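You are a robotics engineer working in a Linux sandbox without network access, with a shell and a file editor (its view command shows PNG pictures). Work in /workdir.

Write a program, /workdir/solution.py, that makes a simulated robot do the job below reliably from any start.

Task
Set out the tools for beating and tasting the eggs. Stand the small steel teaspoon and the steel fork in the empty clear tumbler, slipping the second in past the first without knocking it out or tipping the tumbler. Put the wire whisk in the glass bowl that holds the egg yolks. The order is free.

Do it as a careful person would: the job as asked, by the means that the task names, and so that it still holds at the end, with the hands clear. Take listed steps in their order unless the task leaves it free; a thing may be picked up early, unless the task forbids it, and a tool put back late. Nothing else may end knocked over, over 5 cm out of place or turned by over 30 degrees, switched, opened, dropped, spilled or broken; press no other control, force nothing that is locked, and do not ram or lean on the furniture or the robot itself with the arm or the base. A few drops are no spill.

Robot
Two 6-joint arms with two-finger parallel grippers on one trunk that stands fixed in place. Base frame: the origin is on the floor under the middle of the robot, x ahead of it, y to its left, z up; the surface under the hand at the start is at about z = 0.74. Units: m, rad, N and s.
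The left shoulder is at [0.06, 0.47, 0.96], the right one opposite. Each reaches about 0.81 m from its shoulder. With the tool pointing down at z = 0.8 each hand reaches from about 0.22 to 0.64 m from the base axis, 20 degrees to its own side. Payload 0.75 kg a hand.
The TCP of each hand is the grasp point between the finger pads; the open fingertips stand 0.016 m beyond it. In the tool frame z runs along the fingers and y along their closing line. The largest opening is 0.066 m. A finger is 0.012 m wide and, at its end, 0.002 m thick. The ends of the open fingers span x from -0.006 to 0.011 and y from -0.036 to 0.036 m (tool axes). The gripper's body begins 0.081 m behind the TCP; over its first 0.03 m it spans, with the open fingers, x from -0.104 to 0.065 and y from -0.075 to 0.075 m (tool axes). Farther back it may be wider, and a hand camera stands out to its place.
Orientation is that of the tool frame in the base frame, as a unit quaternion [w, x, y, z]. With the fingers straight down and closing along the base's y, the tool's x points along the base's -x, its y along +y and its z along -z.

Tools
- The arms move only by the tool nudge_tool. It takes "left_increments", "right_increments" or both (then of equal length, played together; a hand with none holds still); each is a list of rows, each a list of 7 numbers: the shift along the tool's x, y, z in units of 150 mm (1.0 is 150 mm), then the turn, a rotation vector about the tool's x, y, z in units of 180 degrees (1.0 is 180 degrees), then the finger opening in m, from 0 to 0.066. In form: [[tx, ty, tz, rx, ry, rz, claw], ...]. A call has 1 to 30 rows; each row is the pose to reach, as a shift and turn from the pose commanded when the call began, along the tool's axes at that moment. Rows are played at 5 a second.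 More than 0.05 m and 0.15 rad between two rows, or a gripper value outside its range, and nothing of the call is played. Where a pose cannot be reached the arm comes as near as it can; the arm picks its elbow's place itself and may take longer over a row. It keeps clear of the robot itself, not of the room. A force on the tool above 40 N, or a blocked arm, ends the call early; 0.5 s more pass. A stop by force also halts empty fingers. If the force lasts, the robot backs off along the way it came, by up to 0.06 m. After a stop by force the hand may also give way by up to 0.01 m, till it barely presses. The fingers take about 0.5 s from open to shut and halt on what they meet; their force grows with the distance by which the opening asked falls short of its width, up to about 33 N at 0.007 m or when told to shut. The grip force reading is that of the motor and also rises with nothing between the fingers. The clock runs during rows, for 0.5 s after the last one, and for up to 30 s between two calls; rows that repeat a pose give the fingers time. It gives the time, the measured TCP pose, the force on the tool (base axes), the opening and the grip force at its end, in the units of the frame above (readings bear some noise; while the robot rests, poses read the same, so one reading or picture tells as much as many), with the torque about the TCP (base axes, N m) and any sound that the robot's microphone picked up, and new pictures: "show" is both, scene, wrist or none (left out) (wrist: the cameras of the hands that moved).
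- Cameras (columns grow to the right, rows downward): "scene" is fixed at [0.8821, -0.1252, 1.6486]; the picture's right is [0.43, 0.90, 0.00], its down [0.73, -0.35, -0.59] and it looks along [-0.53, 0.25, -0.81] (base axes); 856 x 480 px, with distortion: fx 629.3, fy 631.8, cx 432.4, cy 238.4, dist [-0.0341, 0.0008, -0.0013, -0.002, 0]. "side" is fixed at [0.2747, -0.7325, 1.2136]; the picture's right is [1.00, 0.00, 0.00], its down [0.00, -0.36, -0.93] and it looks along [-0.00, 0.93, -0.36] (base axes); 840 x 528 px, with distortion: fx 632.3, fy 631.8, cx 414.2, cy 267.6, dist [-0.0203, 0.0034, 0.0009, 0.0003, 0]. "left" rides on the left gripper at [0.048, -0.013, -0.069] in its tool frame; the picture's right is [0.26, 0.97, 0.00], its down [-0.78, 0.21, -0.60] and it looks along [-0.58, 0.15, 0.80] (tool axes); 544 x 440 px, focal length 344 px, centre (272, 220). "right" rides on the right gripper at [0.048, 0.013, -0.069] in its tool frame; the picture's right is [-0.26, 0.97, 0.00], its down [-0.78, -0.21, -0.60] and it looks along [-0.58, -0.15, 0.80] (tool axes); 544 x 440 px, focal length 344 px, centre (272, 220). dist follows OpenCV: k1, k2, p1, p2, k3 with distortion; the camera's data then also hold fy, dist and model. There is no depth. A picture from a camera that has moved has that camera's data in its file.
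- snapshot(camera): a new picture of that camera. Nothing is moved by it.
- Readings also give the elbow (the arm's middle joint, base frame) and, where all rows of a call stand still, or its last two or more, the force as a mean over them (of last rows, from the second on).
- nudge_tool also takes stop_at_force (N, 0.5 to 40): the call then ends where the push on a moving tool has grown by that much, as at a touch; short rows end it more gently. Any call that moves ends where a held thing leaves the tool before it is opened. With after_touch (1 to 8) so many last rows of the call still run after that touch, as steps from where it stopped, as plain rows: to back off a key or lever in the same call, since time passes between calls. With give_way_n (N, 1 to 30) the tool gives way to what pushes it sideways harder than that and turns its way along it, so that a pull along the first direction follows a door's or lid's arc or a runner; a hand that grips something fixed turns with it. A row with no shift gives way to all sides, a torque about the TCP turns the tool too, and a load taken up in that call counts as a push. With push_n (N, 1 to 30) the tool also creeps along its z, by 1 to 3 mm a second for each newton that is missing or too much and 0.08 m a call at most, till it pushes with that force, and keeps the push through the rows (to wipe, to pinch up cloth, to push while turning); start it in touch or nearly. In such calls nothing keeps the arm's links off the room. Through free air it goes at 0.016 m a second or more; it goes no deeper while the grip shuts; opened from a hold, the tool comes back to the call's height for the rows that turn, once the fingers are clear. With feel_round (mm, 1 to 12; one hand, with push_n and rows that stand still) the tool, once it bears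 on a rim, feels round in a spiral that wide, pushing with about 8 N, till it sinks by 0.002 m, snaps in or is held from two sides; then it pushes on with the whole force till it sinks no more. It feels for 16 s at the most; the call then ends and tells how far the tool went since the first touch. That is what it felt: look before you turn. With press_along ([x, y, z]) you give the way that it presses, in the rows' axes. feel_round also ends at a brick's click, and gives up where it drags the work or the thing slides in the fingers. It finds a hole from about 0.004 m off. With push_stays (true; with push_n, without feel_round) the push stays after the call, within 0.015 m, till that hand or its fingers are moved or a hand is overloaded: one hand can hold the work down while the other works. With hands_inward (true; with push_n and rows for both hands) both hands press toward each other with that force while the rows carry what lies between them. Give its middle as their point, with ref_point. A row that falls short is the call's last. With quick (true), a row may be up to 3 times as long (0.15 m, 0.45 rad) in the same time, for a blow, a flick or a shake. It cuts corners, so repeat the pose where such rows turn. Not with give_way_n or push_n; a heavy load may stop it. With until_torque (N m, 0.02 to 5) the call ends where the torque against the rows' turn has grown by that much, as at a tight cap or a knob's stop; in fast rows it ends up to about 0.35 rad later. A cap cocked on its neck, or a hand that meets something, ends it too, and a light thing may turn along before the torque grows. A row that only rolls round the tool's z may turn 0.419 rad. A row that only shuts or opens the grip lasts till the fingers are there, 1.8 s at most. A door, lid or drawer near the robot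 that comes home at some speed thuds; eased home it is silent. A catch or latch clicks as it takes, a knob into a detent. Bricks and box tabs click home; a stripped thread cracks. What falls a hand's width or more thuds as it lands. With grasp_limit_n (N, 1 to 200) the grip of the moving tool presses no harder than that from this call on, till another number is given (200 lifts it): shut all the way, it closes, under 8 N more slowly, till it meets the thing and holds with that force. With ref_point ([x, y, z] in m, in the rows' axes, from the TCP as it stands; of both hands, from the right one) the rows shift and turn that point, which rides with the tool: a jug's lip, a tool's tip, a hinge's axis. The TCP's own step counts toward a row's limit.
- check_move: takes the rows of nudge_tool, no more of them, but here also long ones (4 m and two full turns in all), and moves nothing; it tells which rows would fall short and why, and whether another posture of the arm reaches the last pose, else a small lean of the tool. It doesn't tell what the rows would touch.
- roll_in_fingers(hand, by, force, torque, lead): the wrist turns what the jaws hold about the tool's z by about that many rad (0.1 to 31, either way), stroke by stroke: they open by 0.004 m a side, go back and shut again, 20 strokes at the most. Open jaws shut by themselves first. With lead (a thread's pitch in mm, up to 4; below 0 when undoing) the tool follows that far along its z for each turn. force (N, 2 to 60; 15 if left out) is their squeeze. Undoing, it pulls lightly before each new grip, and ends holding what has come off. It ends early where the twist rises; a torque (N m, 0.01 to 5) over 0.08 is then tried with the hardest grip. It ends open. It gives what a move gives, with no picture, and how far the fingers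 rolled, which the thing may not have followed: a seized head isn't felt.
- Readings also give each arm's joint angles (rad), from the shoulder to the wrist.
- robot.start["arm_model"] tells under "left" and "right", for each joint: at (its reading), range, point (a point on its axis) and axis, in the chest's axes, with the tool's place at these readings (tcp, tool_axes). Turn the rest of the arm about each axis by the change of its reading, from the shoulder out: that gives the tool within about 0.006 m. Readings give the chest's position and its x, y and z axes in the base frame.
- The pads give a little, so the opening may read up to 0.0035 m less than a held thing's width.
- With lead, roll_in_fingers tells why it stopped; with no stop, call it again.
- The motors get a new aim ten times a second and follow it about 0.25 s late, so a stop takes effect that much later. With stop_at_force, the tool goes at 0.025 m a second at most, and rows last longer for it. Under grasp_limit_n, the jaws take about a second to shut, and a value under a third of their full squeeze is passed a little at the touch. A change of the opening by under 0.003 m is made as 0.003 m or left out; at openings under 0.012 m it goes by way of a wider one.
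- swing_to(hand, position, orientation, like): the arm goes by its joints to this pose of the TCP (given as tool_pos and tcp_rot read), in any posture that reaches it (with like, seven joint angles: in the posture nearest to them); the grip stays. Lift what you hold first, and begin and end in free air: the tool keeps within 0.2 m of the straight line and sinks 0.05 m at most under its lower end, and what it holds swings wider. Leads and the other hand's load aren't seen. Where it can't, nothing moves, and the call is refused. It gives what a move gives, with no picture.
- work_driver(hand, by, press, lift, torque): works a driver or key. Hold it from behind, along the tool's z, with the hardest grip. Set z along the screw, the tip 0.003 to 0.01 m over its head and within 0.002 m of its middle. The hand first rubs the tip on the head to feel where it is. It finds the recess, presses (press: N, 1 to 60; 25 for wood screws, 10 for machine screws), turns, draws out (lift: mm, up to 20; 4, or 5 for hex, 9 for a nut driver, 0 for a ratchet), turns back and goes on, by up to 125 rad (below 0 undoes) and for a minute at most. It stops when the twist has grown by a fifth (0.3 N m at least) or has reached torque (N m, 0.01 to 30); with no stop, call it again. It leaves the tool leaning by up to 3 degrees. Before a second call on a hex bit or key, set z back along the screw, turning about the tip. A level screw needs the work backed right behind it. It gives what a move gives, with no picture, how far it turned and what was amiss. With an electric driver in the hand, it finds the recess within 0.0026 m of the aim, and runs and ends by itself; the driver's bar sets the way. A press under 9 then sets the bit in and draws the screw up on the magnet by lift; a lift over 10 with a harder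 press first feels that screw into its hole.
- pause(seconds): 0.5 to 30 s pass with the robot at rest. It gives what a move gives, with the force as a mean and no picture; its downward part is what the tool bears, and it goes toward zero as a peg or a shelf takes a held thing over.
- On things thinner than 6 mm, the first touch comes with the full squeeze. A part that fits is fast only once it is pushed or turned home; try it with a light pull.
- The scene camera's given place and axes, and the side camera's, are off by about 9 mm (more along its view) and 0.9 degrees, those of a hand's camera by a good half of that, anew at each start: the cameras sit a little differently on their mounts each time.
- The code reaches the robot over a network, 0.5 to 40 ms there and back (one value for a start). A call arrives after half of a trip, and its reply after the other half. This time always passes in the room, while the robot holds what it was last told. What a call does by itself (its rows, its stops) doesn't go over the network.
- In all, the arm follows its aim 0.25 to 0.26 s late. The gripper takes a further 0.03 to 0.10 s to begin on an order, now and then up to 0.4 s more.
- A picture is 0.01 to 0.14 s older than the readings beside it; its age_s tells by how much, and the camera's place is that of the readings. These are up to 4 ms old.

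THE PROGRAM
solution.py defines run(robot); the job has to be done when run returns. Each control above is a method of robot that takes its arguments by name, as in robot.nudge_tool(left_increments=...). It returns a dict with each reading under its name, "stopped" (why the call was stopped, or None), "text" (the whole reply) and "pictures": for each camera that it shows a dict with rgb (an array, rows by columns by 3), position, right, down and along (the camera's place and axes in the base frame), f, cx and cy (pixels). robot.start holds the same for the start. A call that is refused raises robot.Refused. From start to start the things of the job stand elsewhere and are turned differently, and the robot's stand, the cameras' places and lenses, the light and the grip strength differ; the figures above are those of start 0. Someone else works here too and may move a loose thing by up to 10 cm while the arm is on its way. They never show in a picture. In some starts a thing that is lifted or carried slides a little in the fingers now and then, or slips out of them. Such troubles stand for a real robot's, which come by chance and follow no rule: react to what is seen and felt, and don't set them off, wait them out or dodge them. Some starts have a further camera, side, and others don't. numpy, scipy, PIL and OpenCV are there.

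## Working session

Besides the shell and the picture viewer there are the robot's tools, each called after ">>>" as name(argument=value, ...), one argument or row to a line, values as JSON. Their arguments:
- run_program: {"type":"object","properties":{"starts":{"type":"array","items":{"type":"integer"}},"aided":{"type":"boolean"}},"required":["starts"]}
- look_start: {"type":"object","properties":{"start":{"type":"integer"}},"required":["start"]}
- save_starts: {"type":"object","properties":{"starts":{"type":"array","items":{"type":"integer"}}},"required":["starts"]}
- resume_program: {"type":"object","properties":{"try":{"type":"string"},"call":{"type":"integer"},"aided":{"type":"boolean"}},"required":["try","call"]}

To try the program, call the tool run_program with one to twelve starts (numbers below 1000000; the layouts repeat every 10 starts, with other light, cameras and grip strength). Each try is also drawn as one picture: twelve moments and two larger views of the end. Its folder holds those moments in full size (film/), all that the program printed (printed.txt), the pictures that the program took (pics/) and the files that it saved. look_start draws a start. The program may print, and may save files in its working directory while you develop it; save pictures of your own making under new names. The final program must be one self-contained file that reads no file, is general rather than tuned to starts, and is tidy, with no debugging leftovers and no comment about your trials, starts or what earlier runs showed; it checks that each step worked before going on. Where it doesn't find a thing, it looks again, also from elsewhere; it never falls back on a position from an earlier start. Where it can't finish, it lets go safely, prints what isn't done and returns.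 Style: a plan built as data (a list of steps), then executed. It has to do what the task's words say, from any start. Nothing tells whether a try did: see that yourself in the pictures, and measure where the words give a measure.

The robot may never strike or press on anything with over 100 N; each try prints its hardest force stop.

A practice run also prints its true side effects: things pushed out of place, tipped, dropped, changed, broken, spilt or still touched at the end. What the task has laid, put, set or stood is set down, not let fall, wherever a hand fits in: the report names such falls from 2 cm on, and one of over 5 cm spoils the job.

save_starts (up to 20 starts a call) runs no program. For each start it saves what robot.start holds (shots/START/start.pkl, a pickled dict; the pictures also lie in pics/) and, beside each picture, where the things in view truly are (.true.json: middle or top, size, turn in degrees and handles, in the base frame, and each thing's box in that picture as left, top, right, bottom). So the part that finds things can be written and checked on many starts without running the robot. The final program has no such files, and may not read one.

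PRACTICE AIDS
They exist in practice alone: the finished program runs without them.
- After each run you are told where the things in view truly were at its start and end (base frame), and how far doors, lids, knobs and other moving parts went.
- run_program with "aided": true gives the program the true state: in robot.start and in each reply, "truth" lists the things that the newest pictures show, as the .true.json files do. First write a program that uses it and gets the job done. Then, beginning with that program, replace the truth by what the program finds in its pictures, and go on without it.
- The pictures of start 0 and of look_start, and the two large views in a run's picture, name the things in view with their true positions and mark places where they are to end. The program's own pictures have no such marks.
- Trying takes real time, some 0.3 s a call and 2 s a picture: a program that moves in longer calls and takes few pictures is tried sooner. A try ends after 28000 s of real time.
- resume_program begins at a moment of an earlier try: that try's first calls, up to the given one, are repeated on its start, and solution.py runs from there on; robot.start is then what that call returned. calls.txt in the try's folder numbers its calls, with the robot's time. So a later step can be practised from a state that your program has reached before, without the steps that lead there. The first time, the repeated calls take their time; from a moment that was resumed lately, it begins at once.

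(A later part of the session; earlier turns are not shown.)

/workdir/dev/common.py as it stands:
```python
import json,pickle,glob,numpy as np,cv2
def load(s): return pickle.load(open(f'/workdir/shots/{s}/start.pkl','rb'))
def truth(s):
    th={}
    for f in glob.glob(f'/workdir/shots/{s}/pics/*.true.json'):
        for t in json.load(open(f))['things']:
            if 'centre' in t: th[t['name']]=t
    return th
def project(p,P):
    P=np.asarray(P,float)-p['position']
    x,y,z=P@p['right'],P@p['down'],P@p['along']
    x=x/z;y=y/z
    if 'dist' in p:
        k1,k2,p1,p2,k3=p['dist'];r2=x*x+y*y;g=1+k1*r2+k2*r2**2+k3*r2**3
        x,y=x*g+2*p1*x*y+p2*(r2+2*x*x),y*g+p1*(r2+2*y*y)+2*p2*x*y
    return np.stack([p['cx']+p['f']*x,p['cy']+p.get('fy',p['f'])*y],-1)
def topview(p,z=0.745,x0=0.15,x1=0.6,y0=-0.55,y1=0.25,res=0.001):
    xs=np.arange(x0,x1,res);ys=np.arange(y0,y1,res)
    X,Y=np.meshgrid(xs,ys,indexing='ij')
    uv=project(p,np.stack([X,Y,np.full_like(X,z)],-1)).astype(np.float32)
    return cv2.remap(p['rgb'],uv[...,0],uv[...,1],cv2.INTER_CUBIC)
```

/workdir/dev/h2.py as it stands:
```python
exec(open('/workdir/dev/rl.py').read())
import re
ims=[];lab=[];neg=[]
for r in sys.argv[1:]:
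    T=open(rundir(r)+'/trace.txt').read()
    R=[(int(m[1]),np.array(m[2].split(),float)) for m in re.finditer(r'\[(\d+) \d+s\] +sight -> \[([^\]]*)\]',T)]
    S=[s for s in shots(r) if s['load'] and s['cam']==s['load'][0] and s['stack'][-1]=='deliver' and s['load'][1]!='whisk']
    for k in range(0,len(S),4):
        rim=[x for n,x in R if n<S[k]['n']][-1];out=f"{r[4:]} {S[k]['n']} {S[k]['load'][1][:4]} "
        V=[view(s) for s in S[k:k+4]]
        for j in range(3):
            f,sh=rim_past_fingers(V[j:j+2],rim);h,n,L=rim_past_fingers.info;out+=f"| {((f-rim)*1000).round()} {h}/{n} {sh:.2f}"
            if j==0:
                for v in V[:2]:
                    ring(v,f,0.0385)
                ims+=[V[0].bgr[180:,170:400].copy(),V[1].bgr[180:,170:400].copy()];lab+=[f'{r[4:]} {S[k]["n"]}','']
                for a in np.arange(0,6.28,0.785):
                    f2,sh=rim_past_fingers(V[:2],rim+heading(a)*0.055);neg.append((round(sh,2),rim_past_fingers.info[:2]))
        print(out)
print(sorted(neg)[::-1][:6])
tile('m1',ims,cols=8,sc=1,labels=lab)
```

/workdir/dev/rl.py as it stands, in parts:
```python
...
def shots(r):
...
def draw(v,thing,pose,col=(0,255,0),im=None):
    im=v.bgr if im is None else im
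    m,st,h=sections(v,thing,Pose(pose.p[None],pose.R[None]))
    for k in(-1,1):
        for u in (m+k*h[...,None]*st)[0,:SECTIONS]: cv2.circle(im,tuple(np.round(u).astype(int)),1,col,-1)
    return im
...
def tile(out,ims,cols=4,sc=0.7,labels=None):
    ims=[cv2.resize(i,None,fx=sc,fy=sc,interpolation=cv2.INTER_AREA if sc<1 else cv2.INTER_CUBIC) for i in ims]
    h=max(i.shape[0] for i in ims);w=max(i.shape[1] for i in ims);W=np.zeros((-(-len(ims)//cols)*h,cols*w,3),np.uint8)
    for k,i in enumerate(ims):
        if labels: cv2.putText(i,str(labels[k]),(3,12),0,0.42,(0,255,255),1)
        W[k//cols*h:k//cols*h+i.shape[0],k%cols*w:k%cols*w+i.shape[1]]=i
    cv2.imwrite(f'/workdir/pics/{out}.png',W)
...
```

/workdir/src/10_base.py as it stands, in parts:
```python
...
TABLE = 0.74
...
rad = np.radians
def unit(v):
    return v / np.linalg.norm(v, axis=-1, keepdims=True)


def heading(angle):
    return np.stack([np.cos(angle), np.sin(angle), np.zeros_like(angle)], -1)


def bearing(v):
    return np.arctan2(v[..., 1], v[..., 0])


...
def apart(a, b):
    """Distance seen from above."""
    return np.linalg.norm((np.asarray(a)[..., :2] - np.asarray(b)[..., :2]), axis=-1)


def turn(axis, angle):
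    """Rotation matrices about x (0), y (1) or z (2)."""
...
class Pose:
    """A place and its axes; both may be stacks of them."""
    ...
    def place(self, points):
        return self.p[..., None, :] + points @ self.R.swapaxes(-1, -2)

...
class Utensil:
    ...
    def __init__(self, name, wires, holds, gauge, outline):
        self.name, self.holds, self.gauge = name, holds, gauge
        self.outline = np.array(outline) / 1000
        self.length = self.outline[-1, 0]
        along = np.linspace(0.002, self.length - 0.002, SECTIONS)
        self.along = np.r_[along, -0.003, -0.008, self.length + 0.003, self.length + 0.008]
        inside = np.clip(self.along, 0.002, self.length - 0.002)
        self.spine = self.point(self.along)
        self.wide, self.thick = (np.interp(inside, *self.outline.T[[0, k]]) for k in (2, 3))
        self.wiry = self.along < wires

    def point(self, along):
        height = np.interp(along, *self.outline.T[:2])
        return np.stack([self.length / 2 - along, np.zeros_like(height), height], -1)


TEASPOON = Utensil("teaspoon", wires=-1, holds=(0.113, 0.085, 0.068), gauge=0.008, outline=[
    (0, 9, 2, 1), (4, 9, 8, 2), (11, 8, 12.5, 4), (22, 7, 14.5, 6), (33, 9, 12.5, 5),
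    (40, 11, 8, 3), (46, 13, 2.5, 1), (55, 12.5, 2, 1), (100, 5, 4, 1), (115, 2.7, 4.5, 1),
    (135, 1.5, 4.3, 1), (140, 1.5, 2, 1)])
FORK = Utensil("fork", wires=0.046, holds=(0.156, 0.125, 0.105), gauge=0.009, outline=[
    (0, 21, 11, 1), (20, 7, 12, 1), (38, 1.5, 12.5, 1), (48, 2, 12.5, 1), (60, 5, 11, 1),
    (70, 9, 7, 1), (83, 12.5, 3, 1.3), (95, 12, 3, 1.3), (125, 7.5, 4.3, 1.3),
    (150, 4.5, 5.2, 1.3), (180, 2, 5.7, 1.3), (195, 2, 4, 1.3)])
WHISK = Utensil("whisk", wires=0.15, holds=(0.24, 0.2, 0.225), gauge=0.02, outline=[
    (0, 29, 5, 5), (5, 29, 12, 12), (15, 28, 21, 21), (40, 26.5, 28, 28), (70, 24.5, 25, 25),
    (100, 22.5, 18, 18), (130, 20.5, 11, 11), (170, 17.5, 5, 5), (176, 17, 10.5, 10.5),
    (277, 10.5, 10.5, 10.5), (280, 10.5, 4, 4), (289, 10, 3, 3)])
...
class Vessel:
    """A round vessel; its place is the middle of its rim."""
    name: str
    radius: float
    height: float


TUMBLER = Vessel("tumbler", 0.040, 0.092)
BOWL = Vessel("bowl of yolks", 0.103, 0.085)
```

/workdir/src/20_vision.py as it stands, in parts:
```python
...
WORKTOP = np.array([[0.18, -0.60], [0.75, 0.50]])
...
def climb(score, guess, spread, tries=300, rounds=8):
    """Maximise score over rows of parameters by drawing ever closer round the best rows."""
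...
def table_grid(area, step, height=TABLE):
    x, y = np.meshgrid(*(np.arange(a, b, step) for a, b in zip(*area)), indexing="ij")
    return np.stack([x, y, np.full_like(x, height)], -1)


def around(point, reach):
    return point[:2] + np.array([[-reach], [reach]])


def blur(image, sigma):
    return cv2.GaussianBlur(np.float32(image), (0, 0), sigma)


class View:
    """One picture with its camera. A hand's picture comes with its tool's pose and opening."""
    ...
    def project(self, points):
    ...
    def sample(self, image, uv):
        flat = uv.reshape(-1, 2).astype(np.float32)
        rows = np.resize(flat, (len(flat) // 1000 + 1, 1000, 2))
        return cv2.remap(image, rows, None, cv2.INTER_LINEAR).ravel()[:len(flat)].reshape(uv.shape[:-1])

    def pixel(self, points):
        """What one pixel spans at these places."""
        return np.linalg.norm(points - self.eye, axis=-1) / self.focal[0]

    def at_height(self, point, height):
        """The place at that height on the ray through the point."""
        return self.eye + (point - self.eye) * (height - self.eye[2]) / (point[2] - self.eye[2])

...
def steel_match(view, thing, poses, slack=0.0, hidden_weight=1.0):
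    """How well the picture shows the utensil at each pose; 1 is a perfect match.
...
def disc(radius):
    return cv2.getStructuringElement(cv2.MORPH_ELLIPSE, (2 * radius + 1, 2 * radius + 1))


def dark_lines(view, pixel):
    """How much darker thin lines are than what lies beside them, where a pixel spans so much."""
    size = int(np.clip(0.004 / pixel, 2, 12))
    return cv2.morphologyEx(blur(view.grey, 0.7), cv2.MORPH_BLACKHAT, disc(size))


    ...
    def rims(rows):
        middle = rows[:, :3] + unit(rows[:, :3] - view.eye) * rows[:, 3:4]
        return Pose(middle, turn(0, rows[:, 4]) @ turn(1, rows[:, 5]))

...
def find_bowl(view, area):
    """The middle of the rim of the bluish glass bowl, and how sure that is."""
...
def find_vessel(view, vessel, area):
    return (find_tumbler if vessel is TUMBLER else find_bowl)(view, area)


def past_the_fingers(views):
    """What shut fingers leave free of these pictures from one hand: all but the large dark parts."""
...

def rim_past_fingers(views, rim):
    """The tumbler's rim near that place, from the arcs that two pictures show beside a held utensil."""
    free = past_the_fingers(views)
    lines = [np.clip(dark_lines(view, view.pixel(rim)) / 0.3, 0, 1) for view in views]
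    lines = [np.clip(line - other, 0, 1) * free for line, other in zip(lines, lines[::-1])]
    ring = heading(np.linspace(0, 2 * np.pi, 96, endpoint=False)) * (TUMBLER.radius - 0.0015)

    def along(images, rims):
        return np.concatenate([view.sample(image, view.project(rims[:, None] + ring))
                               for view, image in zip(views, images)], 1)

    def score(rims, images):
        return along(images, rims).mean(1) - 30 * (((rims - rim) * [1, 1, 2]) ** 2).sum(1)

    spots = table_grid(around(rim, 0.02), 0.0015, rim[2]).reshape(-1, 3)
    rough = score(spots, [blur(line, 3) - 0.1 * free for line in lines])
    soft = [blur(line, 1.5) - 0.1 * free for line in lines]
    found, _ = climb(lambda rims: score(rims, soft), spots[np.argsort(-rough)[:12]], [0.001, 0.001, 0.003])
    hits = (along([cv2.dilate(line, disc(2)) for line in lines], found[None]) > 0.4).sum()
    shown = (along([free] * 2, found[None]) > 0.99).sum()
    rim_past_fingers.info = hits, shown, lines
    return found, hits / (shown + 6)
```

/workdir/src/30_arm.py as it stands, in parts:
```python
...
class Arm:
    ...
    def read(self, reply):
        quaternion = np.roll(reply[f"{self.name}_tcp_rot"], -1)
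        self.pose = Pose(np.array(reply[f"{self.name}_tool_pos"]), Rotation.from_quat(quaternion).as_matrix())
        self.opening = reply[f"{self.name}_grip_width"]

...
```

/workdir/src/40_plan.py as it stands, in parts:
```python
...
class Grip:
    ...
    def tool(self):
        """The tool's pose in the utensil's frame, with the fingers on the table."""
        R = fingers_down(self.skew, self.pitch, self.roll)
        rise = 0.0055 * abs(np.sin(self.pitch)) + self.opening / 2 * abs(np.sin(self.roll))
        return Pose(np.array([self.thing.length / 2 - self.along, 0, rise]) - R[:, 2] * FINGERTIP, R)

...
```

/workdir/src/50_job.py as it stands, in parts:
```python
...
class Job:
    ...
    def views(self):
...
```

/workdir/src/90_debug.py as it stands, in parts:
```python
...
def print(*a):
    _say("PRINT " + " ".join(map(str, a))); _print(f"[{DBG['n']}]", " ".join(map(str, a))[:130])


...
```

View /workdir/pics/m1.png

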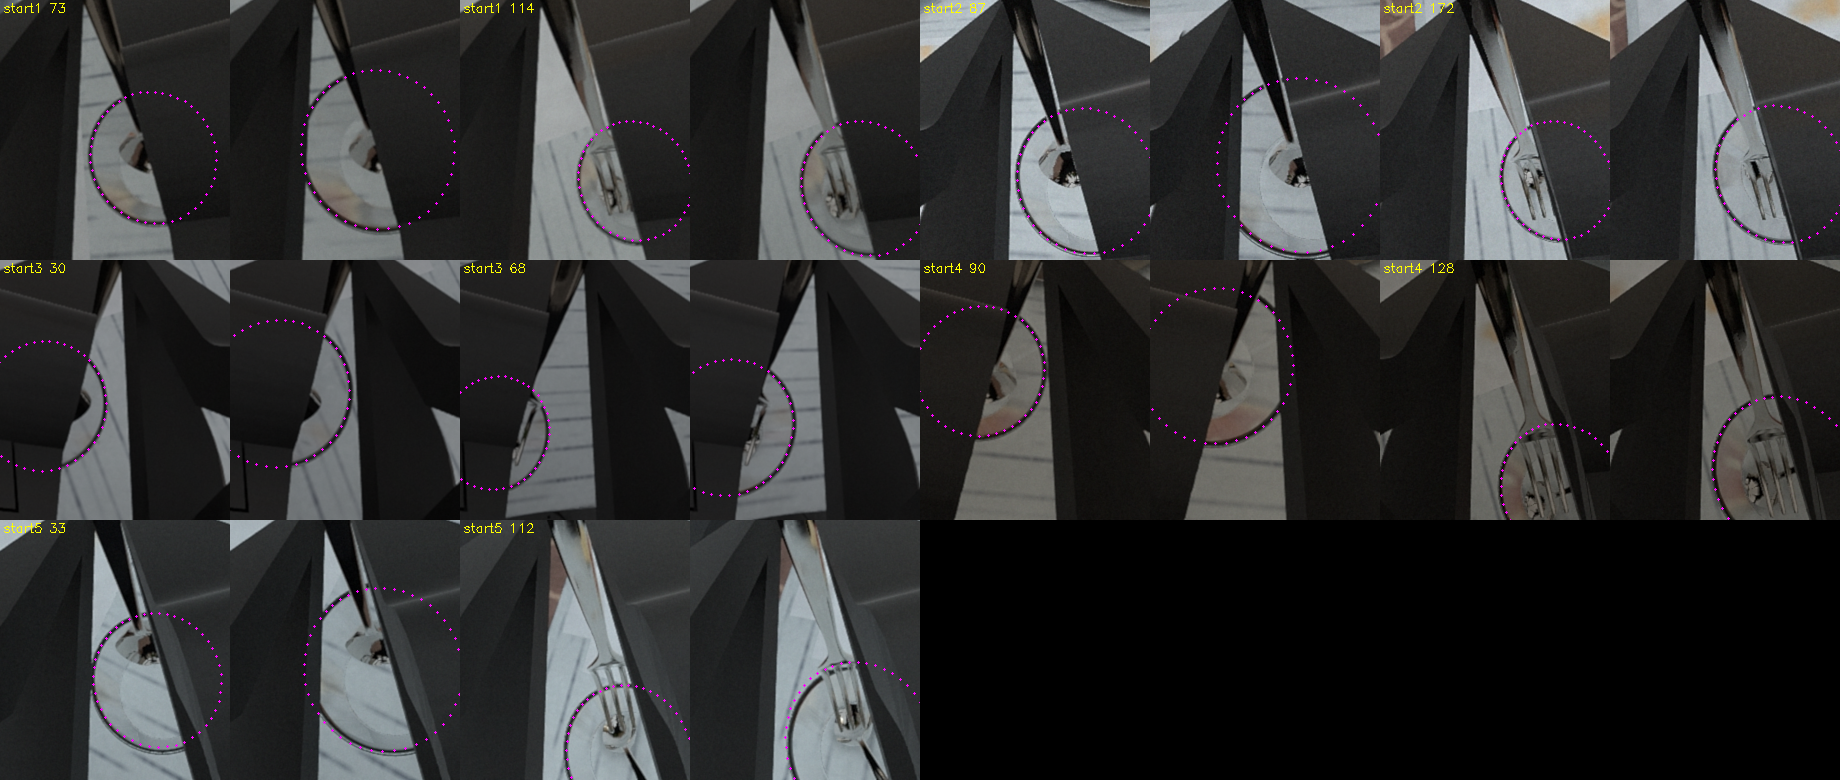

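```bash
cd /workdir; python3 - <<'E'
s=open('/workdir/src/20_vision.py').read()
s=s[:s.index('def rim_past_fingers')]+'''def rim_past_fingers(views, rim):
    """The tumbler's rim from the arc that the last picture shows beside a held utensil.

    None where it isn't near the given place. Lines that are in both pictures belong to the hand.
    """
    free, view = past_the_fingers(views), views[-1]
    before, line = (np.clip(dark_lines(v, v.pixel(rim)) / 0.3, 0, 1) for v in views)
    line = np.clip(line - before, 0, 1) * free
    ring = heading(np.linspace(0, 2 * np.pi, 96, endpoint=False)) * (TUMBLER.radius - 0.0015)

    def along(image, rims):
        return view.sample(image, view.project(rims[..., None, :] + ring))

    def score(image, rims):
        off = np.linalg.norm((rims - rim) * [1, 1, 3], axis=-1)
        return along(image, rims).mean(1) - 0.8 * np.minimum(off, 0.025) - 300 * (rims[:, 2] - rim[2]) ** 2

    rough, fine = (blur(line, sigma) - 0.1 * free for sigma in (2.5, 1.5))
    spots = table_grid(around(rim, 0.07), 0.0015, rim[2]).reshape(-1, 3)
    found, _ = climb(lambda rims: score(fine, rims), spots[np.argsort(-score(rough, spots))[:12]], [0.001] * 3)
    hits = (along(cv2.dilate(line, disc(2)), found) > 0.4).sum()
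    rim_past_fingers.info = found, hits, along(free, rim).sum()
    return found if apart(found, rim) < 0.02 and hits >= 0.55 * along(free, rim).sum() - 2 else None


def leaning(thing, vessel, rim, rows):
    """Poses in a vessel from rows of: x and y of the foot, x and y at the rim's height, roll."""
    level = np.zeros(rows.shape[:-1] + (1,))
    foot = rim + np.concatenate([rows[..., :2], level + vessel.floor - vessel.height], -1)
    down = foot - rim - np.concatenate([rows[..., 2:4], level + thing.thick[-5]], -1)
    R = turn(2, bearing(down)) @ turn(1, -np.arcsin(unit(down)[..., 2])) @ turn(0, rows[..., 4])
    R = R @ turn(1, np.arctan2(*(thing.point(thing.foot) - thing.point(0.11))[[2, 0]]))
    return Pose(foot - R @ thing.point(thing.foot), R)


def find_leaning(view, thing, vessel, rim):
    """The utensil as it leans in the vessel, and how well the picture shows it there."""
    def score(rows, slack=0.0):
        foot, top = np.linalg.norm(rows[:, :2], axis=1), np.linalg.norm(rows[:, 2:4], axis=1)
        outside = np.maximum(foot - vessel.play, 0) + np.maximum(top - vessel.radius + 0.003, 0)
        return steel_match(view, thing, leaning(thing, vessel, rim, rows), slack, 0.3) - 30 * outside

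    seeds = np.array([np.r_[heading(a)[:2] * vessel.play * part, heading(a + b)[:2] * (0.004 - vessel.radius), roll]
                      for a, b, part, roll in product(rad(np.arange(0, 360, 5)), rad(np.arange(-60, 61, 10)),
                                                      (0.5, 0.75, 1), (0, np.pi))])
    row, best = climb(score, seeds[np.argsort(-score(seeds, 0.002))[:12]], [0.003] * 4 + [0.3], 500)
    return best, leaning(thing, vessel, rim, row)
'''
open('/workdir/src/20_vision.py','w').write(s)
s=open('/workdir/src/10_base.py').read()
s=s.replace('''    """A round vessel; its place is the middle of its rim."""
    name: str
    radius: float
    height: float
''','''    """A round vessel; its place is the middle of its rim.

    A utensil's foot rests `floor` over the table in it, and at most `play` from the middle.
    """
    name: str
    radius: float
    height: float
    floor: float
    play: float
''').replace('Vessel("tumbler", 0.040, 0.092)','Vessel("tumbler", 0.040, 0.092, 0.010, 0.028)').replace('0.103, 0.085)','0.103, 0.085, 0.036, 0.05)')
s=s.replace("        self.wiry = self.along < wires\n","        self.wiry = self.along < wires\n        self.foot = 0.04 if name == 'whisk' else 0.002\n")
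open('/workdir/src/10_base.py','w').write(s)
s=open('dev/h2.py').read()
s=s.replace('f,sh=rim_past_fingers(V[j:j+2],rim);h,n,L=rim_past_fingers.info;out+=f"| {((f-rim)*1000).round()} {h}/{n} {sh:.2f}"','ok=rim_past_fingers(V[j:j+2],rim) is not None;f,h,n=rim_past_fingers.info;out+=f"| {((f-rim)*1000).round()} {h}/{n:.0f} {ok}"')
s=s.replace("f2,sh=rim_past_fingers(V[:2],rim+heading(a)*0.055);neg.append((round(sh,2),rim_past_fingers.info[:2]))","neg+=[rim_past_fingers(V[:2],rim+heading(a)*d) is not None for d in(0.04,0.06,0.09)]").replace("print(sorted(neg)[::-1][:6])","print(np.reshape(neg,(-1,3)).mean(0))")
open('dev/h2.py','w').write(s)
E
python3 dev/h2.py 013_start1 013_start2 013_start3 013_start4 013_start5 | sed 's/np.int64//g; s/np.float64//g; s/\. / /g; s/ \+/ /g'
cat > dev/h3.py <<'E'
exec(open('/workdir/dev/rl.py').read())
ims=[];lab=[]
for r in sys.argv[2:]:
    for s in shots(r):
        if s['cam']=='scene' or s['load'] or not s['stack'] or s['stack'][-1] not in('deliver','sight','confirm'): continue
        v=view(s);T=s['truth']
        uv=[np.linalg.norm(v.project(s['rims'][k.name])-v.centre)+2000*apart(v.eye,s['rims'][k.name]) for k in(TUMBLER,BOWL)]
        ves=TUMBLER if apart(v.tool.p,s['rims']['tumbler'])<0.1 else BOWL
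        if ves.name[:4] not in sys.argv[1]: continue
        rim,sc=find_vessel(v,ves,around(s['rims'][ves.name],0.06));out=f"{r[4:]} {s['n']} rim {sc:.2f}"
        ring(v,rim,ves.radius)
        for th,col in(((TEASPOON,(0,255,0)),(FORK,(0,255,255))) if ves is TUMBLER else ((WHISK,(0,255,0)),)):
            t=T[th.name];inside=t['tilt']>15;t0=time.time()
            sc,P=find_leaning(v,th,ves,rim)
            out+=f" | {th.name[:4]} {'IN ' if inside else 'out'} {sc:.2f} yaw {np.degrees(bearing(P.R[:,0])):.0f} tilt {-np.degrees(np.arcsin(P.R[2,0])):.0f}"+(f" ({t['yaw']:.0f} {t['tilt']})" if inside else '')
            if inside: draw(v,th,P,col)
        print(out)
        if any(T[k]['tilt']>15 for k in (['teaspoon','fork'] if ves is TUMBLER else ['whisk'])): ims.append(v.bgr[:,100:450].copy() if ves is TUMBLER else v.bgr);lab.append(f'{r[4:]} {s["n"]}')
tile('m1',ims,cols=7 if 'tumb' in sys.argv[1] else 4,sc=0.8,labels=lab)
E
python3 dev/h3.py tumb 012_start0 013_start1 013_start2 013_start3 013_start4 013_start5
```

```text
start1 73 teas | [ 1 2 -1.] 32/30 True| [ 0 1 -0.] 19/18 True| [ 26 -69 -1.] 22/10 False
start1 114 fork | [ 0 -2 -0.] 42/43 True| [ 3 -0 -1.] 40/41 True| [ 4 1 -1.] 29/23 True
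start2 87 teas | [ 70 -51 -1.] 26/22 False| [ 63 -27 -2.] 28/10 False| [56 -2 -1.] 31/11 False
start2 172 fork | [1 1 0.] 40/45 True| [ 0 2 -0.] 37/37 True| [-1 3 -1.] 23/19 True
start3 30 teas | [-1 2 -0.] 34/29 True| [ 2 1 -0.] 12/12 True| [ 2 -0 0.] 8/8 True
start3 68 fork | [-2 -2 -0.] 35/32 True| [-1 -3 0.] 38/38 True| [-1 -7 -1.] 22/23 True
start4 90 teas | [ 0 -2 -0.] 20/19 True| [53 45 -2.] 27/11 False| [57 -4 -2.] 32/10 False
start4 128 fork | [-2 -2 -0.] 32/34 True| [-0 -2 0.] 25/25 True| [ 2 -2 -0.] 13/12 True
start5 33 teas | [-0 2 3.] 26/29 True| [ 4 -1 -0.] 17/18 True| [ 72 -17 4.] 25/1 False
start5 112 fork | [-6 0 0.] 28/27 True| [-5 1 -0.] 26/26 True| [-73 59 -1.] 25/15 False
[0 0 0.037]
start0 7 rim 0.79 | teas out 0.25 yaw 130 tilt 60 | fork out 0.59 yaw 134 tilt 66
start0 42 rim 1.00 | teas IN  0.85 yaw -153 tilt 60 (-152 54) | fork out 0.69 yaw -152 tilt 51
start0 47 rim 0.90 | teas IN  0.88 yaw -150 tilt 56 (-152 54) | fork out 0.71 yaw 80 tilt 67
start0 82 rim 1.00 | teas IN  0.67 yaw -93 tilt 55 (-160 71) | fork IN  0.86 yaw -91 tilt 52 (-94 58)
start1 26 rim 1.00 | teas out 0.25 yaw 112 tilt 62 | fork out 0.31 yaw 134 tilt 52
start1 47 rim 1.00 | teas out 0.35 yaw 124 tilt 64 | fork out 0.36 yaw 119 tilt 53
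start1 84 rim 0.98 | teas IN  0.87 yaw -179 tilt 59 (-176 54) | fork out 0.72 yaw -180 tilt 48
start1 88 rim 0.98 | teas IN  0.83 yaw -178 tilt 56 (-176 54) | fork out 0.72 yaw 175 tilt 56
start1 125 rim 1.00 | teas IN  0.58 yaw -103 tilt 58 (-162 71) | fork IN  0.82 yaw -99 tilt 49 (-97 58)
start2 61 rim 1.00 | teas out 0.19 yaw 144 tilt 65 | fork out 0.37 yaw -51 tilt 78
start2 98 rim 0.73 | teas IN  0.93 yaw -169 tilt 52 (-166 56) | fork out 0.75 yaw -171 tilt 50
start2 102 rim 0.98 | teas IN  0.82 yaw -177 tilt 59 (-177 55) | fork out 0.72 yaw 180 tilt 57
start2 148 rim 0.98 | teas IN  0.75 yaw 179 tilt 58 (-177 55) | fork out 0.55 yaw 179 tilt 54
start2 183 rim 0.98 | teas IN  0.65 yaw -93 tilt 57 (-167 73) | fork IN  0.87 yaw -93 tilt 49 (-96 58)
start3 10 rim 1.00 | teas out 0.30 yaw 113 tilt 74 | fork out 0.25 yaw 66 tilt 68
start3 41 rim 0.98 | teas IN  0.86 yaw -121 tilt 51 (-118 54) | fork out 0.59 yaw -121 tilt 50
start3 44 rim 0.98 | teas IN  0.81 yaw -117 tilt 56 (-118 54) | fork out 0.68 yaw -111 tilt 56
start3 79 rim 0.98 | teas IN  0.69 yaw 170 tilt 51 (-129 73) | fork IN  0.88 yaw 169 tilt 52 (170 58)
start4 64 rim 1.00 | teas out 0.18 yaw -106 tilt 62 | fork out 0.50 yaw -108 tilt 73
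start4 101 rim 0.96 | teas IN  0.82 yaw -178 tilt 54 (178 54) | fork out 0.63 yaw -178 tilt 48
start4 106 rim 0.98 | teas IN  0.82 yaw 169 tilt 56 (178 54) | fork out 0.70 yaw 164 tilt 57
start4 139 rim 0.94 | teas IN  0.65 yaw -103 tilt 53 (176 78) | fork IN  0.80 yaw -103 tilt 53 (-102 58)
start5 9 rim 0.71 | teas out 0.39 yaw 117 tilt 69 | fork out 0.42 yaw 69 tilt 72
start5 44 rim 0.83 | teas IN  0.80 yaw -149 tilt 53 (-143 54) | fork out 0.67 yaw -147 tilt 48
start5 48 rim 1.00 | teas IN  0.80 yaw 130 tilt 56 (133 53) | fork out 0.78 yaw 124 tilt 68
start5 87 rim 1.00 | teas IN  0.77 yaw 127 tilt 55 (133 53) | fork out 0.66 yaw 107 tilt 65
start5 123 rim 0.98 | teas IN  0.47 yaw -84 tilt 64 (129 81) | fork IN  0.65 yaw -85 tilt 61 (-78 40)
```

View /workdir/pics/m1.png

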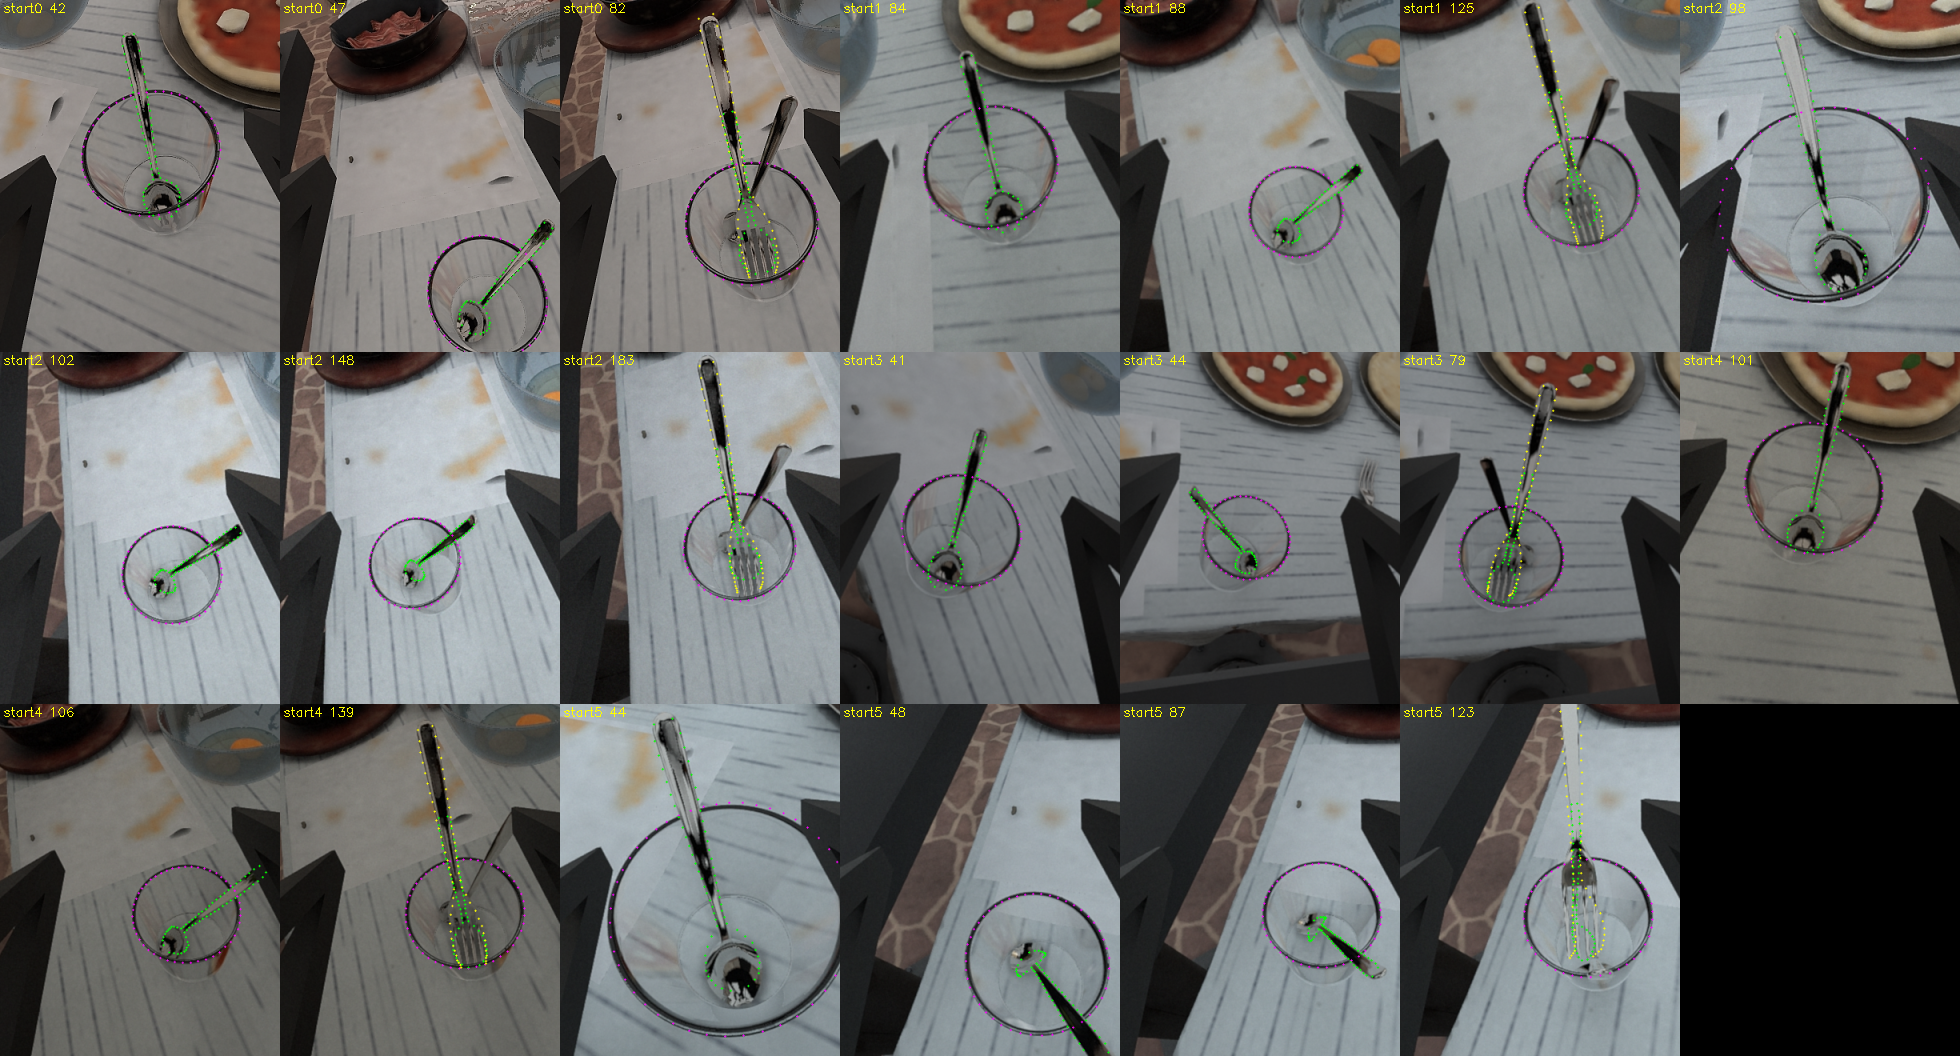

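```bash
cd /workdir; python3 dev/h3.py bowl 012_start0 013_start1 013_start3 013_start4 013_start5
```

```text
start0 134 rim 0.79 | whis out 0.55 yaw 44 tilt 20
start0 165 rim 0.74 | whis IN  0.67 yaw -6 tilt 17 (-1 23)
start1 165 rim 0.83 | whis out 0.52 yaw 59 tilt 20
start1 199 rim 0.77 | whis IN  0.70 yaw -1 tilt 24 (-5 48)
start3 119 rim 0.78 | whis out 0.52 yaw 58 tilt 20
start3 149 rim 0.79 | whis IN  0.58 yaw -5 tilt 17 (-1 22)
start4 181 rim 0.84 | whis out 0.56 yaw 57 tilt 20
start4 212 rim 0.72 | whis IN  0.70 yaw 2 tilt 16 (0 22)
start5 162 rim 0.95 | whis out 0.49 yaw -112 tilt 29
start5 194 rim 0.86 | whis IN  0.65 yaw -6 tilt 24 (4 47)
```

View /workdir/pics/m1.png

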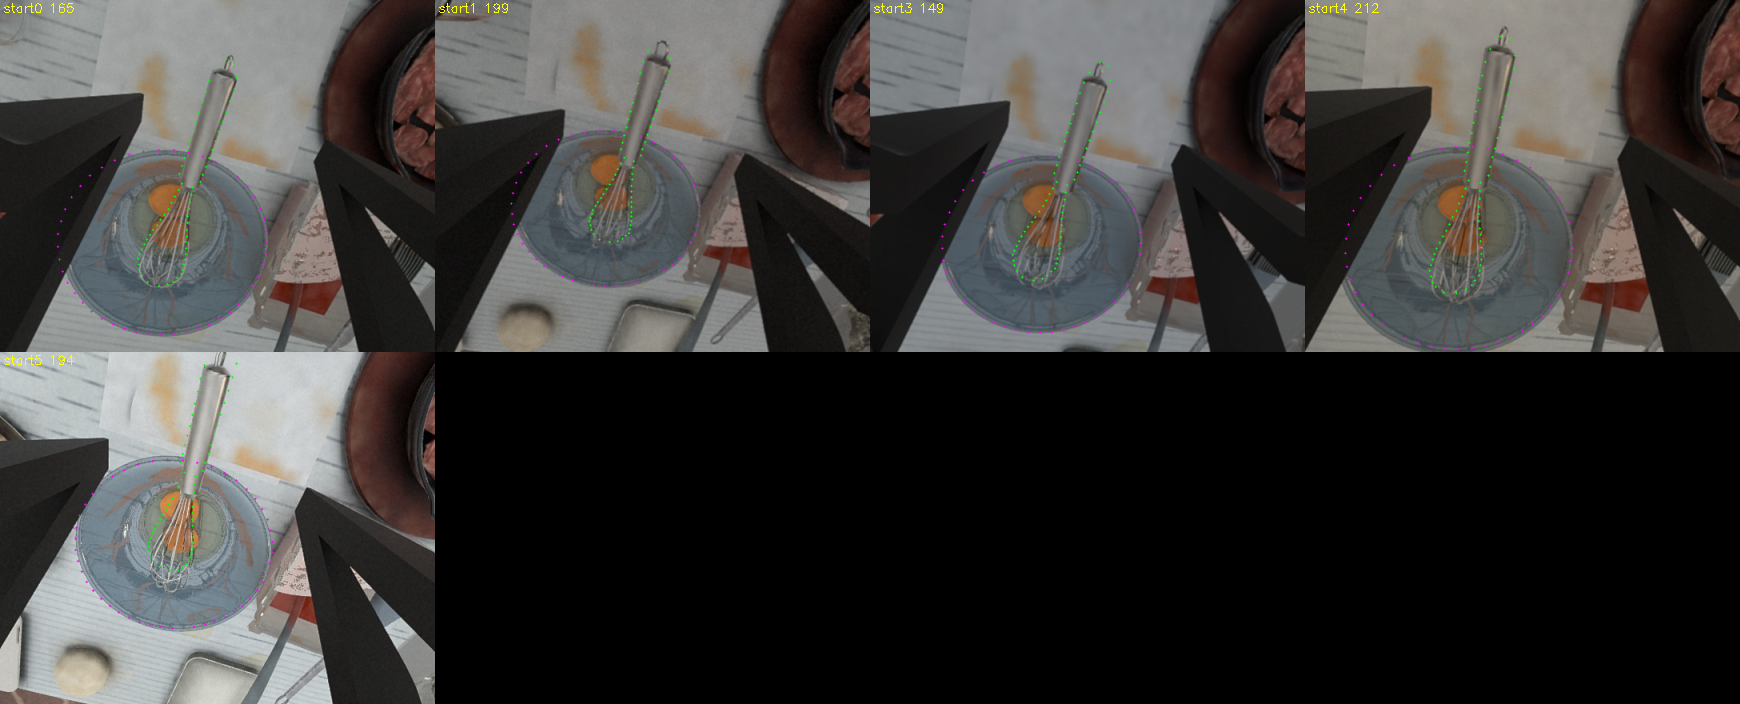

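```bash
cd /workdir; cat dev/v2.py; python3 - <<'E'
import pickle,glob,re,numpy as np
for r in ['013_start1','013_start2','013_start3','013_start4','013_start5']:
    C=pickle.load(open(f'runs/{r}/data.pkl','rb'))['calls'];T=open(f'runs/{r}/trace.txt').read()
    if r=='013_start2':
        ks=set(k for c in C for k in c);print([k[:90] for k in ks])
    for m in list(re.finditer(r'\[(\d+) \d+s\] +(left|right)\.touch_down p=\[([^\]]*)\]',T))[:4]:
        n=int(m[1]);a=m[2]
        print(r[4:],n,a[0],np.round(np.array(m[3].split(),float)[:2],2),' '.join(f"{c[a+'_tool_pos'][2]*1000-700:.1f}/{c[a+'_ft_force'][2]:.0f}" for c in C[n-9:n+3] if a+'_tool_pos' in c))
E
```

```text
exec(open('/workdir/dev/rl.py').read())
C=pickle.load(open(rundir(sys.argv[1])+'/data.pkl','rb'))['calls']
print([k for k in C[5] if not k.startswith(('left','right'))])
for a in sys.argv[2:]:
    h,lo,hi=a.split(',')
    for c in C[int(lo):int(hi)+1]:
        if h+'_tool_pos' in c: print(c['n'],c[h+'_tool_pos'],c[h+'_ft_force'],c[h+'_grip_width'])
    print()
start1 65 r [ 0.28 -0.06] 69.2/5 66.1/6 63.9/6 61.8/6 59.5/5 59.2/6 56.2/8 56.2/12 56.2/18 56.2/11 56.2/10 56.0/8
start1 106 r [ 0.38 -0.18] 70.5/6 68.2/6 66.6/6 63.5/5 60.9/6 58.7/6 57.6/8 57.5/12 57.5/15 57.5/6 57.5/5 57.5/4
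start1 141 r [ 0.4  -0.31] 68.8/4 67.9/3 65.6/6 63.2/5 60.9/5 59.4/6 58.1/10 58.0/15 58.1/21 58.0/14 58.1/12 58.2/10
start1 159 r [ 0.33 -0.14] 71.8/5 69.8/5 67.2/4 64.1/6 60.8/6 59.3/4 57.5/8 57.3/14 57.3/19 57.3/10 57.7/7 116.6/-10
['left_tool_pos', 'time', "right joints allow a turn about the tool's z of", 'right_grip_force', 'stopped', 'right_elbow', 'left_ft_force', 'stops so far', 'n', 'right_ft_force', 'left_joint angles', 'right hand out of reach, approached as far as the arm can', 'left_elbow', 'left_grip_force', 'right_joint angles', 'chest position', 'left_torque', 'right_tool_pos', 'stopped in row 1 (right hand)', 'left_tcp_rot', 'right_torque', 'right_mean force', 'right_grip_width', 'taken', 'left_mean force', 'right_tcp_rot', "left joints allow a turn about the tool's z of", 'left_grip_width', 'chest axes', 'stack']
start2 40 r [ 0.3  -0.09] 68.1/-2 68.7/0 68.2/1 68.2/3 68.2/5 65.4/6 63.5/6 63.4/12 63.4/16 63.4/10 63.4/9 63.3/8
start2 56 r [ 0.34 -0.06] 76.1/5 74.5/5 71.9/4 69.2/6 67.3/6 65.2/5 63.2/9 63.2/13 62.6/16 62.4/11 63.3/4 115.9/-9
start2 79 r [ 0.3  -0.09] 73.3/6 71.4/6 69.6/6 66.3/7 64.8/5 62.3/7 60.7/11 60.7/16 60.6/20 60.6/13 60.7/10 60.6/7
start2 164 r [ 0.36 -0.27] 68.1/6 68.4/7 66.0/7 63.2/6 60.8/7 58.3/7 57.5/12 57.4/20 57.3/27 57.3/13 57.4/13 57.6/8
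start3 23 l [0.28 0.  ] 108.2/6 64.0/4 63.8/5 64.8/4 63.2/4 59.9/6 58.2/5 57.3/9 57.3/12 57.3/8 57.3/8 57.3/7
start3 60 l [ 0.3  -0.06] 69.6/4 67.1/5 63.9/5 63.9/4 61.9/5 57.2/6 57.1/9 57.1/10 57.1/15 57.1/9 57.1/8 56.6/7
start3 95 r [ 0.3 -0.3] 67.7/5 67.4/7 65.6/4 64.6/3 62.8/7 61.0/8 58.0/6 57.7/19 57.6/27 57.7/15 57.7/15 57.3/12
start3 113 r [ 0.33 -0.1 ] 70.4/4 67.9/4 65.7/5 63.7/6 62.7/6 61.0/6 59.6/6 58.4/10 58.4/14 58.4/7 58.7/13 117.4/-8
start4 41 l [ 0.29 -0.01] 72.1/5 69.0/6 66.6/5 64.1/5 60.9/6 57.8/5 55.7/7 55.6/10 55.6/13 55.6/8 55.7/7 55.8/6
start4 59 l [0.28 0.02] 68.6/4 67.0/5 64.1/4 61.2/4 58.6/6 57.1/6 56.1/9 56.1/12 55.9/14 56.1/6 56.1/-0 112.0/-8
start4 83 l [0.3  0.06] 72.7/6 68.8/6 66.2/6 65.5/6 63.2/6 60.6/6 59.3/9 59.4/12 59.3/18 59.3/9 59.3/9 59.1/4
start4 121 r [ 0.27 -0.14] 69.9/3 69.9/4 68.0/5 66.3/6 63.9/4 60.5/5 58.4/5 58.2/10 58.2/18 58.2/8 58.2/7 58.4/4
start5 26 r [ 0.44 -0.06] 74.2/4 71.2/5 68.5/5 66.4/5 65.9/5 62.4/4 61.4/7 61.4/10 61.2/13 61.3/8 61.3/8 61.5/7
start5 104 r [ 0.41 -0.13] 66.9/1 66.8/2 66.4/3 65.4/5 62.9/5 60.5/5 59.0/8 58.9/12 58.8/15 58.9/7 58.9/8 58.3/6
start5 138 r [ 0.3  -0.22] 67.9/6 67.7/6 67.2/4 64.7/6 62.6/6 60.3/6 59.0/12 58.9/20 58.9/25 59.0/11 59.0/9 58.7/4
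start5 156 r [ 0.35 -0.12] 71.2/6 68.6/5 66.0/6 64.1/4 61.1/6 59.2/5 58.0/10 58.0/12 57.9/17 57.9/9 58.0/6 118.8/-8
```

```bash
cd /workdir; ls runs/013_start1 | head -20; grep -h -E "steer" runs/013_start[1345]/trace.txt | grep -E "^\[[0-9]+ [0-9]+s\]   " | awk '{print}' | head -0; for r in 013_start1 013_start3 013_start5; do awk '/ deliver\(/{f=1;print $1,$3,$4} /set_fingers/{f=0} f&&/steer/{sub(/.*lag=/,"");print "   ",$0}' runs/$r/trace.txt | sed 's/ \+/ /g; s/w=[0-9.]* //' | paste -s -d' ' | sed 's/ \[[0-9]* deliver/\n&/g' | sed -E 's/([0-9])\.[0-9]+/\1/g; s/\. / /g; s/\.\]/]/g'; done
```

```text
calls.txt
data.pkl
film
film.png
pics
printed.txt
solution.py
trace.txt
[69 deliver(tumbler, E(az180),  [ 1 -2 6] F=[0, 2, 5] err [ 0 -1 5] 0deg  [ 1 -1 6] F=[0, 2, 4] err [0 0 0] 0deg  [1 2 8] F=[-0, 2, 5] err [-0 2 2] 0deg  [-0 2 7] F=[0, 2, 5] err [-0 0 1] 0deg
 [110 deliver(tumbler, E(az-100),  [ 3 -0 -11] F=[11, 10, -1] err [ 0 -1 7] 0deg  [ 1 -1 8] F=[2, 0, 5] err [-1 -0 19] 2deg  [1 1 8] F=[0, -1, 5] err [-0 1 0] 0deg  [3 1 9] F=[1, 1, 5] err [1 0 1] 0deg
 [185 deliver(bowl of  [ 2 -1 -10] F=[20, -11, 4] err [0 1 4] 0deg  [ 1 -1 -0] F=[9, -5, 4] err [-0 0 10] 1deg  [ 1 -1 7] F=[2, -1, 6] err [ 0 -0 7] 1deg  [ 1 -2 8] F=[2, -1, 5] err [-0 -1 1] 0deg
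[27 deliver(tumbler, E(az-120),  [ 2 0 -6] F=[5, -15, -1] err [0 0 7] 0deg  [ 1 -0 6] F=[1, -2, 5] err [-0 -0 12] 1deg  [ 1 -3 6] F=[-0, -3, 5] err [ 0 -2 -0] 0deg  [ 1 -2 7] F=[-1, 1, 6] err [0 0 1] 0deg
 [64 deliver(tumbler, E(az170),  [0 0 6] F=[-1, -1, 6] err [-1 2 14] 1deg  [-1 -1 7] F=[-0, -1, 5] err [-1 -1 1] 0deg  [-1 -1 6] F=[-2, -3, 5] err [0 0 0] 0deg  [ 1 -2 6] F=[1, -1, 6] err [ 1 -1 0] 0deg
 [135 deliver(bowl of  [ -1 -2 -13] F=[20, -8, 1] err [-2 0 1] 1deg  [-0 -0 -4] F=[12, -3, 2] err [0 1 8] 1deg  [0 1 5] F=[1, 0, 5] err [0 0 9] 1deg  [ 1 -1 5] F=[1, -0, 5] err [ 1 -1 -0] 0deg
[30 deliver(tumbler, E(az-150),  [2 0 0] F=[1, 8, 2] err [ 0 -0 16] 1deg  [2 1 8] F=[1, 2, 4] err [-0 0 8] 0deg  [1 2 7] F=[0, 0, 4] err [-0 0 -0] 0deg  [ 2 3 17] F=[-0, -11, 9] err [1 1 9] 0deg
 [108 deliver(tumbler, E(az-70),  [1 0 7] F=[2, 2, 4] err [0 2 5 ] 0deg  [-0 1 7] F=[2, 1, 3] err [-0 0 0 ] 0deg  [-0 3 22] F=[-2, -1, 10] err [-0 2 14 ] 1deg  [-3 10 38] F=[1, 8, 15] err [-2 7 16 ] 2deg
 [180 deliver(bowl of  [ 2 0 -11] F=[20, -9, 1] err [-1 1 1] 0deg  [ 1 -0 -1] F=[9, -4, 3] err [-0 -0 10] 1deg  [ 1 -1 6] F=[3, -0, 5] err [ 0 -0 6] 1deg  [-0 -2 6] F=[1, -2, 4] err [-1 -1 0] 0deg
```

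```bash
cd /workdir; python3 - <<'E'
s=open('/workdir/src/20_vision.py').read()
a=s.index("    def score(image, rims):");b=s.index("    hits = (along(cv2.dilate")
s=s[:a]+'''    def score(image, rims):
        return along(image, rims).mean(1) - 30 * (((rims - rim) * [1, 1, 3]) ** 2).sum(1)

    rough, fine = (blur(line, sigma) - blur(line, 12) for sigma in (2.5, 1.5))
    spots = table_grid(around(rim, 0.03), 0.001, rim[2]).reshape(-1, 3)
    found, _ = climb(lambda rims: score(fine, rims), spots[np.argsort(-score(rough, spots))[:12]], [0.001] * 3)
'''+s[b:]
open('/workdir/src/20_vision.py','w').write(s)
E
python3 dev/h2.py 013_start1 013_start2 013_start3 013_start4 013_start5 | sed 's/np.int64//g; s/np.float64//g; s/\. / /g; s/ \+/ /g'
cat > dev/y1.py <<'E'
exec(open('/workdir/dev/rl.py').read())
from common import load,truth
out=[]
for s in range(20):
    st=load(s);v=View(st['pictures']['scene']);rim,sc=find_bowl(v,WORKTOP);t=truth(s)['glass bowl']['centre']
    uv=v.project(table_grid(around(rim,0.06),0.003,TABLE+0.015));y=v.sample(v.yellow-np.median(v.yellow[v.plain>0]),uv)
    out.append(f"{sc:.2f}/{apart(rim,t)*1000:.0f}/{((y>0.35)&(v.sample(v.tint,uv)>0.45)).mean():.2f}")
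print(' '.join(out))
for r in ['013_start1','013_start3','013_start4','013_start5']:
    for s in shots(r):
        if s['stack'] and s['stack'][-1] in('sight','deliver') and (s['cam']=='scene' and s['load'][1]=='whisk' or s['cam']=='left' and not s['load'] and s['n']>115):
            v=view(s);rim,sc=find_bowl(v,around(s['rims'][BOWL.name],0.06));uv=v.project(table_grid(around(rim,0.06),0.003,TABLE+0.015));y=v.sample(v.yellow-np.median(v.yellow[v.plain>0]),uv)
            print(r[4:],s['n'],s['cam'],f"{sc:.2f}",((v.at_height(rim,0.825)-s['rims'][BOWL.name])*1000).round(),f"{((y>0.35)&(v.sample(v.tint,uv)>0.45)).mean():.2f}")
E
python3 dev/y1.py
```

```text
start1 73 teas | [ 1 2 -1.] 31/30 True| [ 0 1 -0.] 19/18 True| [ 1 1 -1.] 11/10 True
start1 114 fork | [ 0 -1 -2.] 42/43 True| [ 2 -0 -2.] 40/41 True| [ 4 1 -2.] 29/23 True
start2 87 teas | [-0 -2 3.] 22/22 True| [-3 -4 0.] 6/10 True| [-1 -0 -1.] 9/11 True
start2 172 fork | [1 1 0.] 40/45 True| [ 1 2 -0.] 37/37 True| [-1 3 -1.] 23/19 True
start3 30 teas | [-2 2 1.] 34/29 True| [ 2 1 -0.] 13/12 True| [2 0 0.] 8/8 True
start3 68 fork | [-2 -2 -1.] 36/32 True| [-1 -3 0.] 38/38 True| [-1 -8 -2.] 21/23 True
start4 90 teas | [ 0 -2 -0.] 20/19 True| [ 2 -1 -1.] 12/11 True| [3 2 4.] 18/10 True
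start4 128 fork | [-2 -2 -2.] 32/34 True| [ 0 -3 1.] 25/25 True| [ 2 -1 -2.] 14/12 True
start5 33 teas | [-0 2 4.] 28/29 True| [ 4 -1 -1.] 17/18 True| [ 5 -1 -1.] 11/1 True
start5 112 fork | [-6 0 0.] 28/27 True| [-5 1 -0.] 27/26 True| [-1 1 -1.] 14/15 True
[0.263 0.463 0.588]
0.90/12/0.25 0.95/13/0.24 0.89/29/0.18 0.98/18/0.23 0.83/8/0.16 0.91/25/0.23 0.90/37/0.17 0.82/21/0.23 0.88/33/0.16 0.86/32/0.23 0.98/13/0.25 0.87/17/0.24 0.88/12/0.25 0.95/13/0.24 0.82/21/0.06 0.98/23/0.24 0.78/24/0.11 0.93/23/0.17 0.85/22/0.23 0.81/21/0.00
start1 165 left 0.83 [13.  4.  0.] 0.24
start1 189 scene 0.90 [ 0. -0.  0.] 0.24
start1 199 left 0.77 [14.  4.  0.] 0.11
start3 119 left 0.77 [-14. -10.   0.] 0.22
start3 139 scene 0.97 [-1. -0.  0.] 0.23
start3 149 left 0.79 [-14.  -9.   0.] 0.13
start4 181 left 0.84 [ 16. -20.   0.] 0.23
start4 202 scene 0.74 [ 1. -1.  0.] 0.16
start4 212 left 0.72 [ 15. -19.   0.] 0.10
start5 162 left 0.93 [23. 34.  0.] 0.25
start5 184 scene 0.88 [0. 0. 0.] 0.23
start5 194 left 0.83 [24. 37.  0.] 0.11
```

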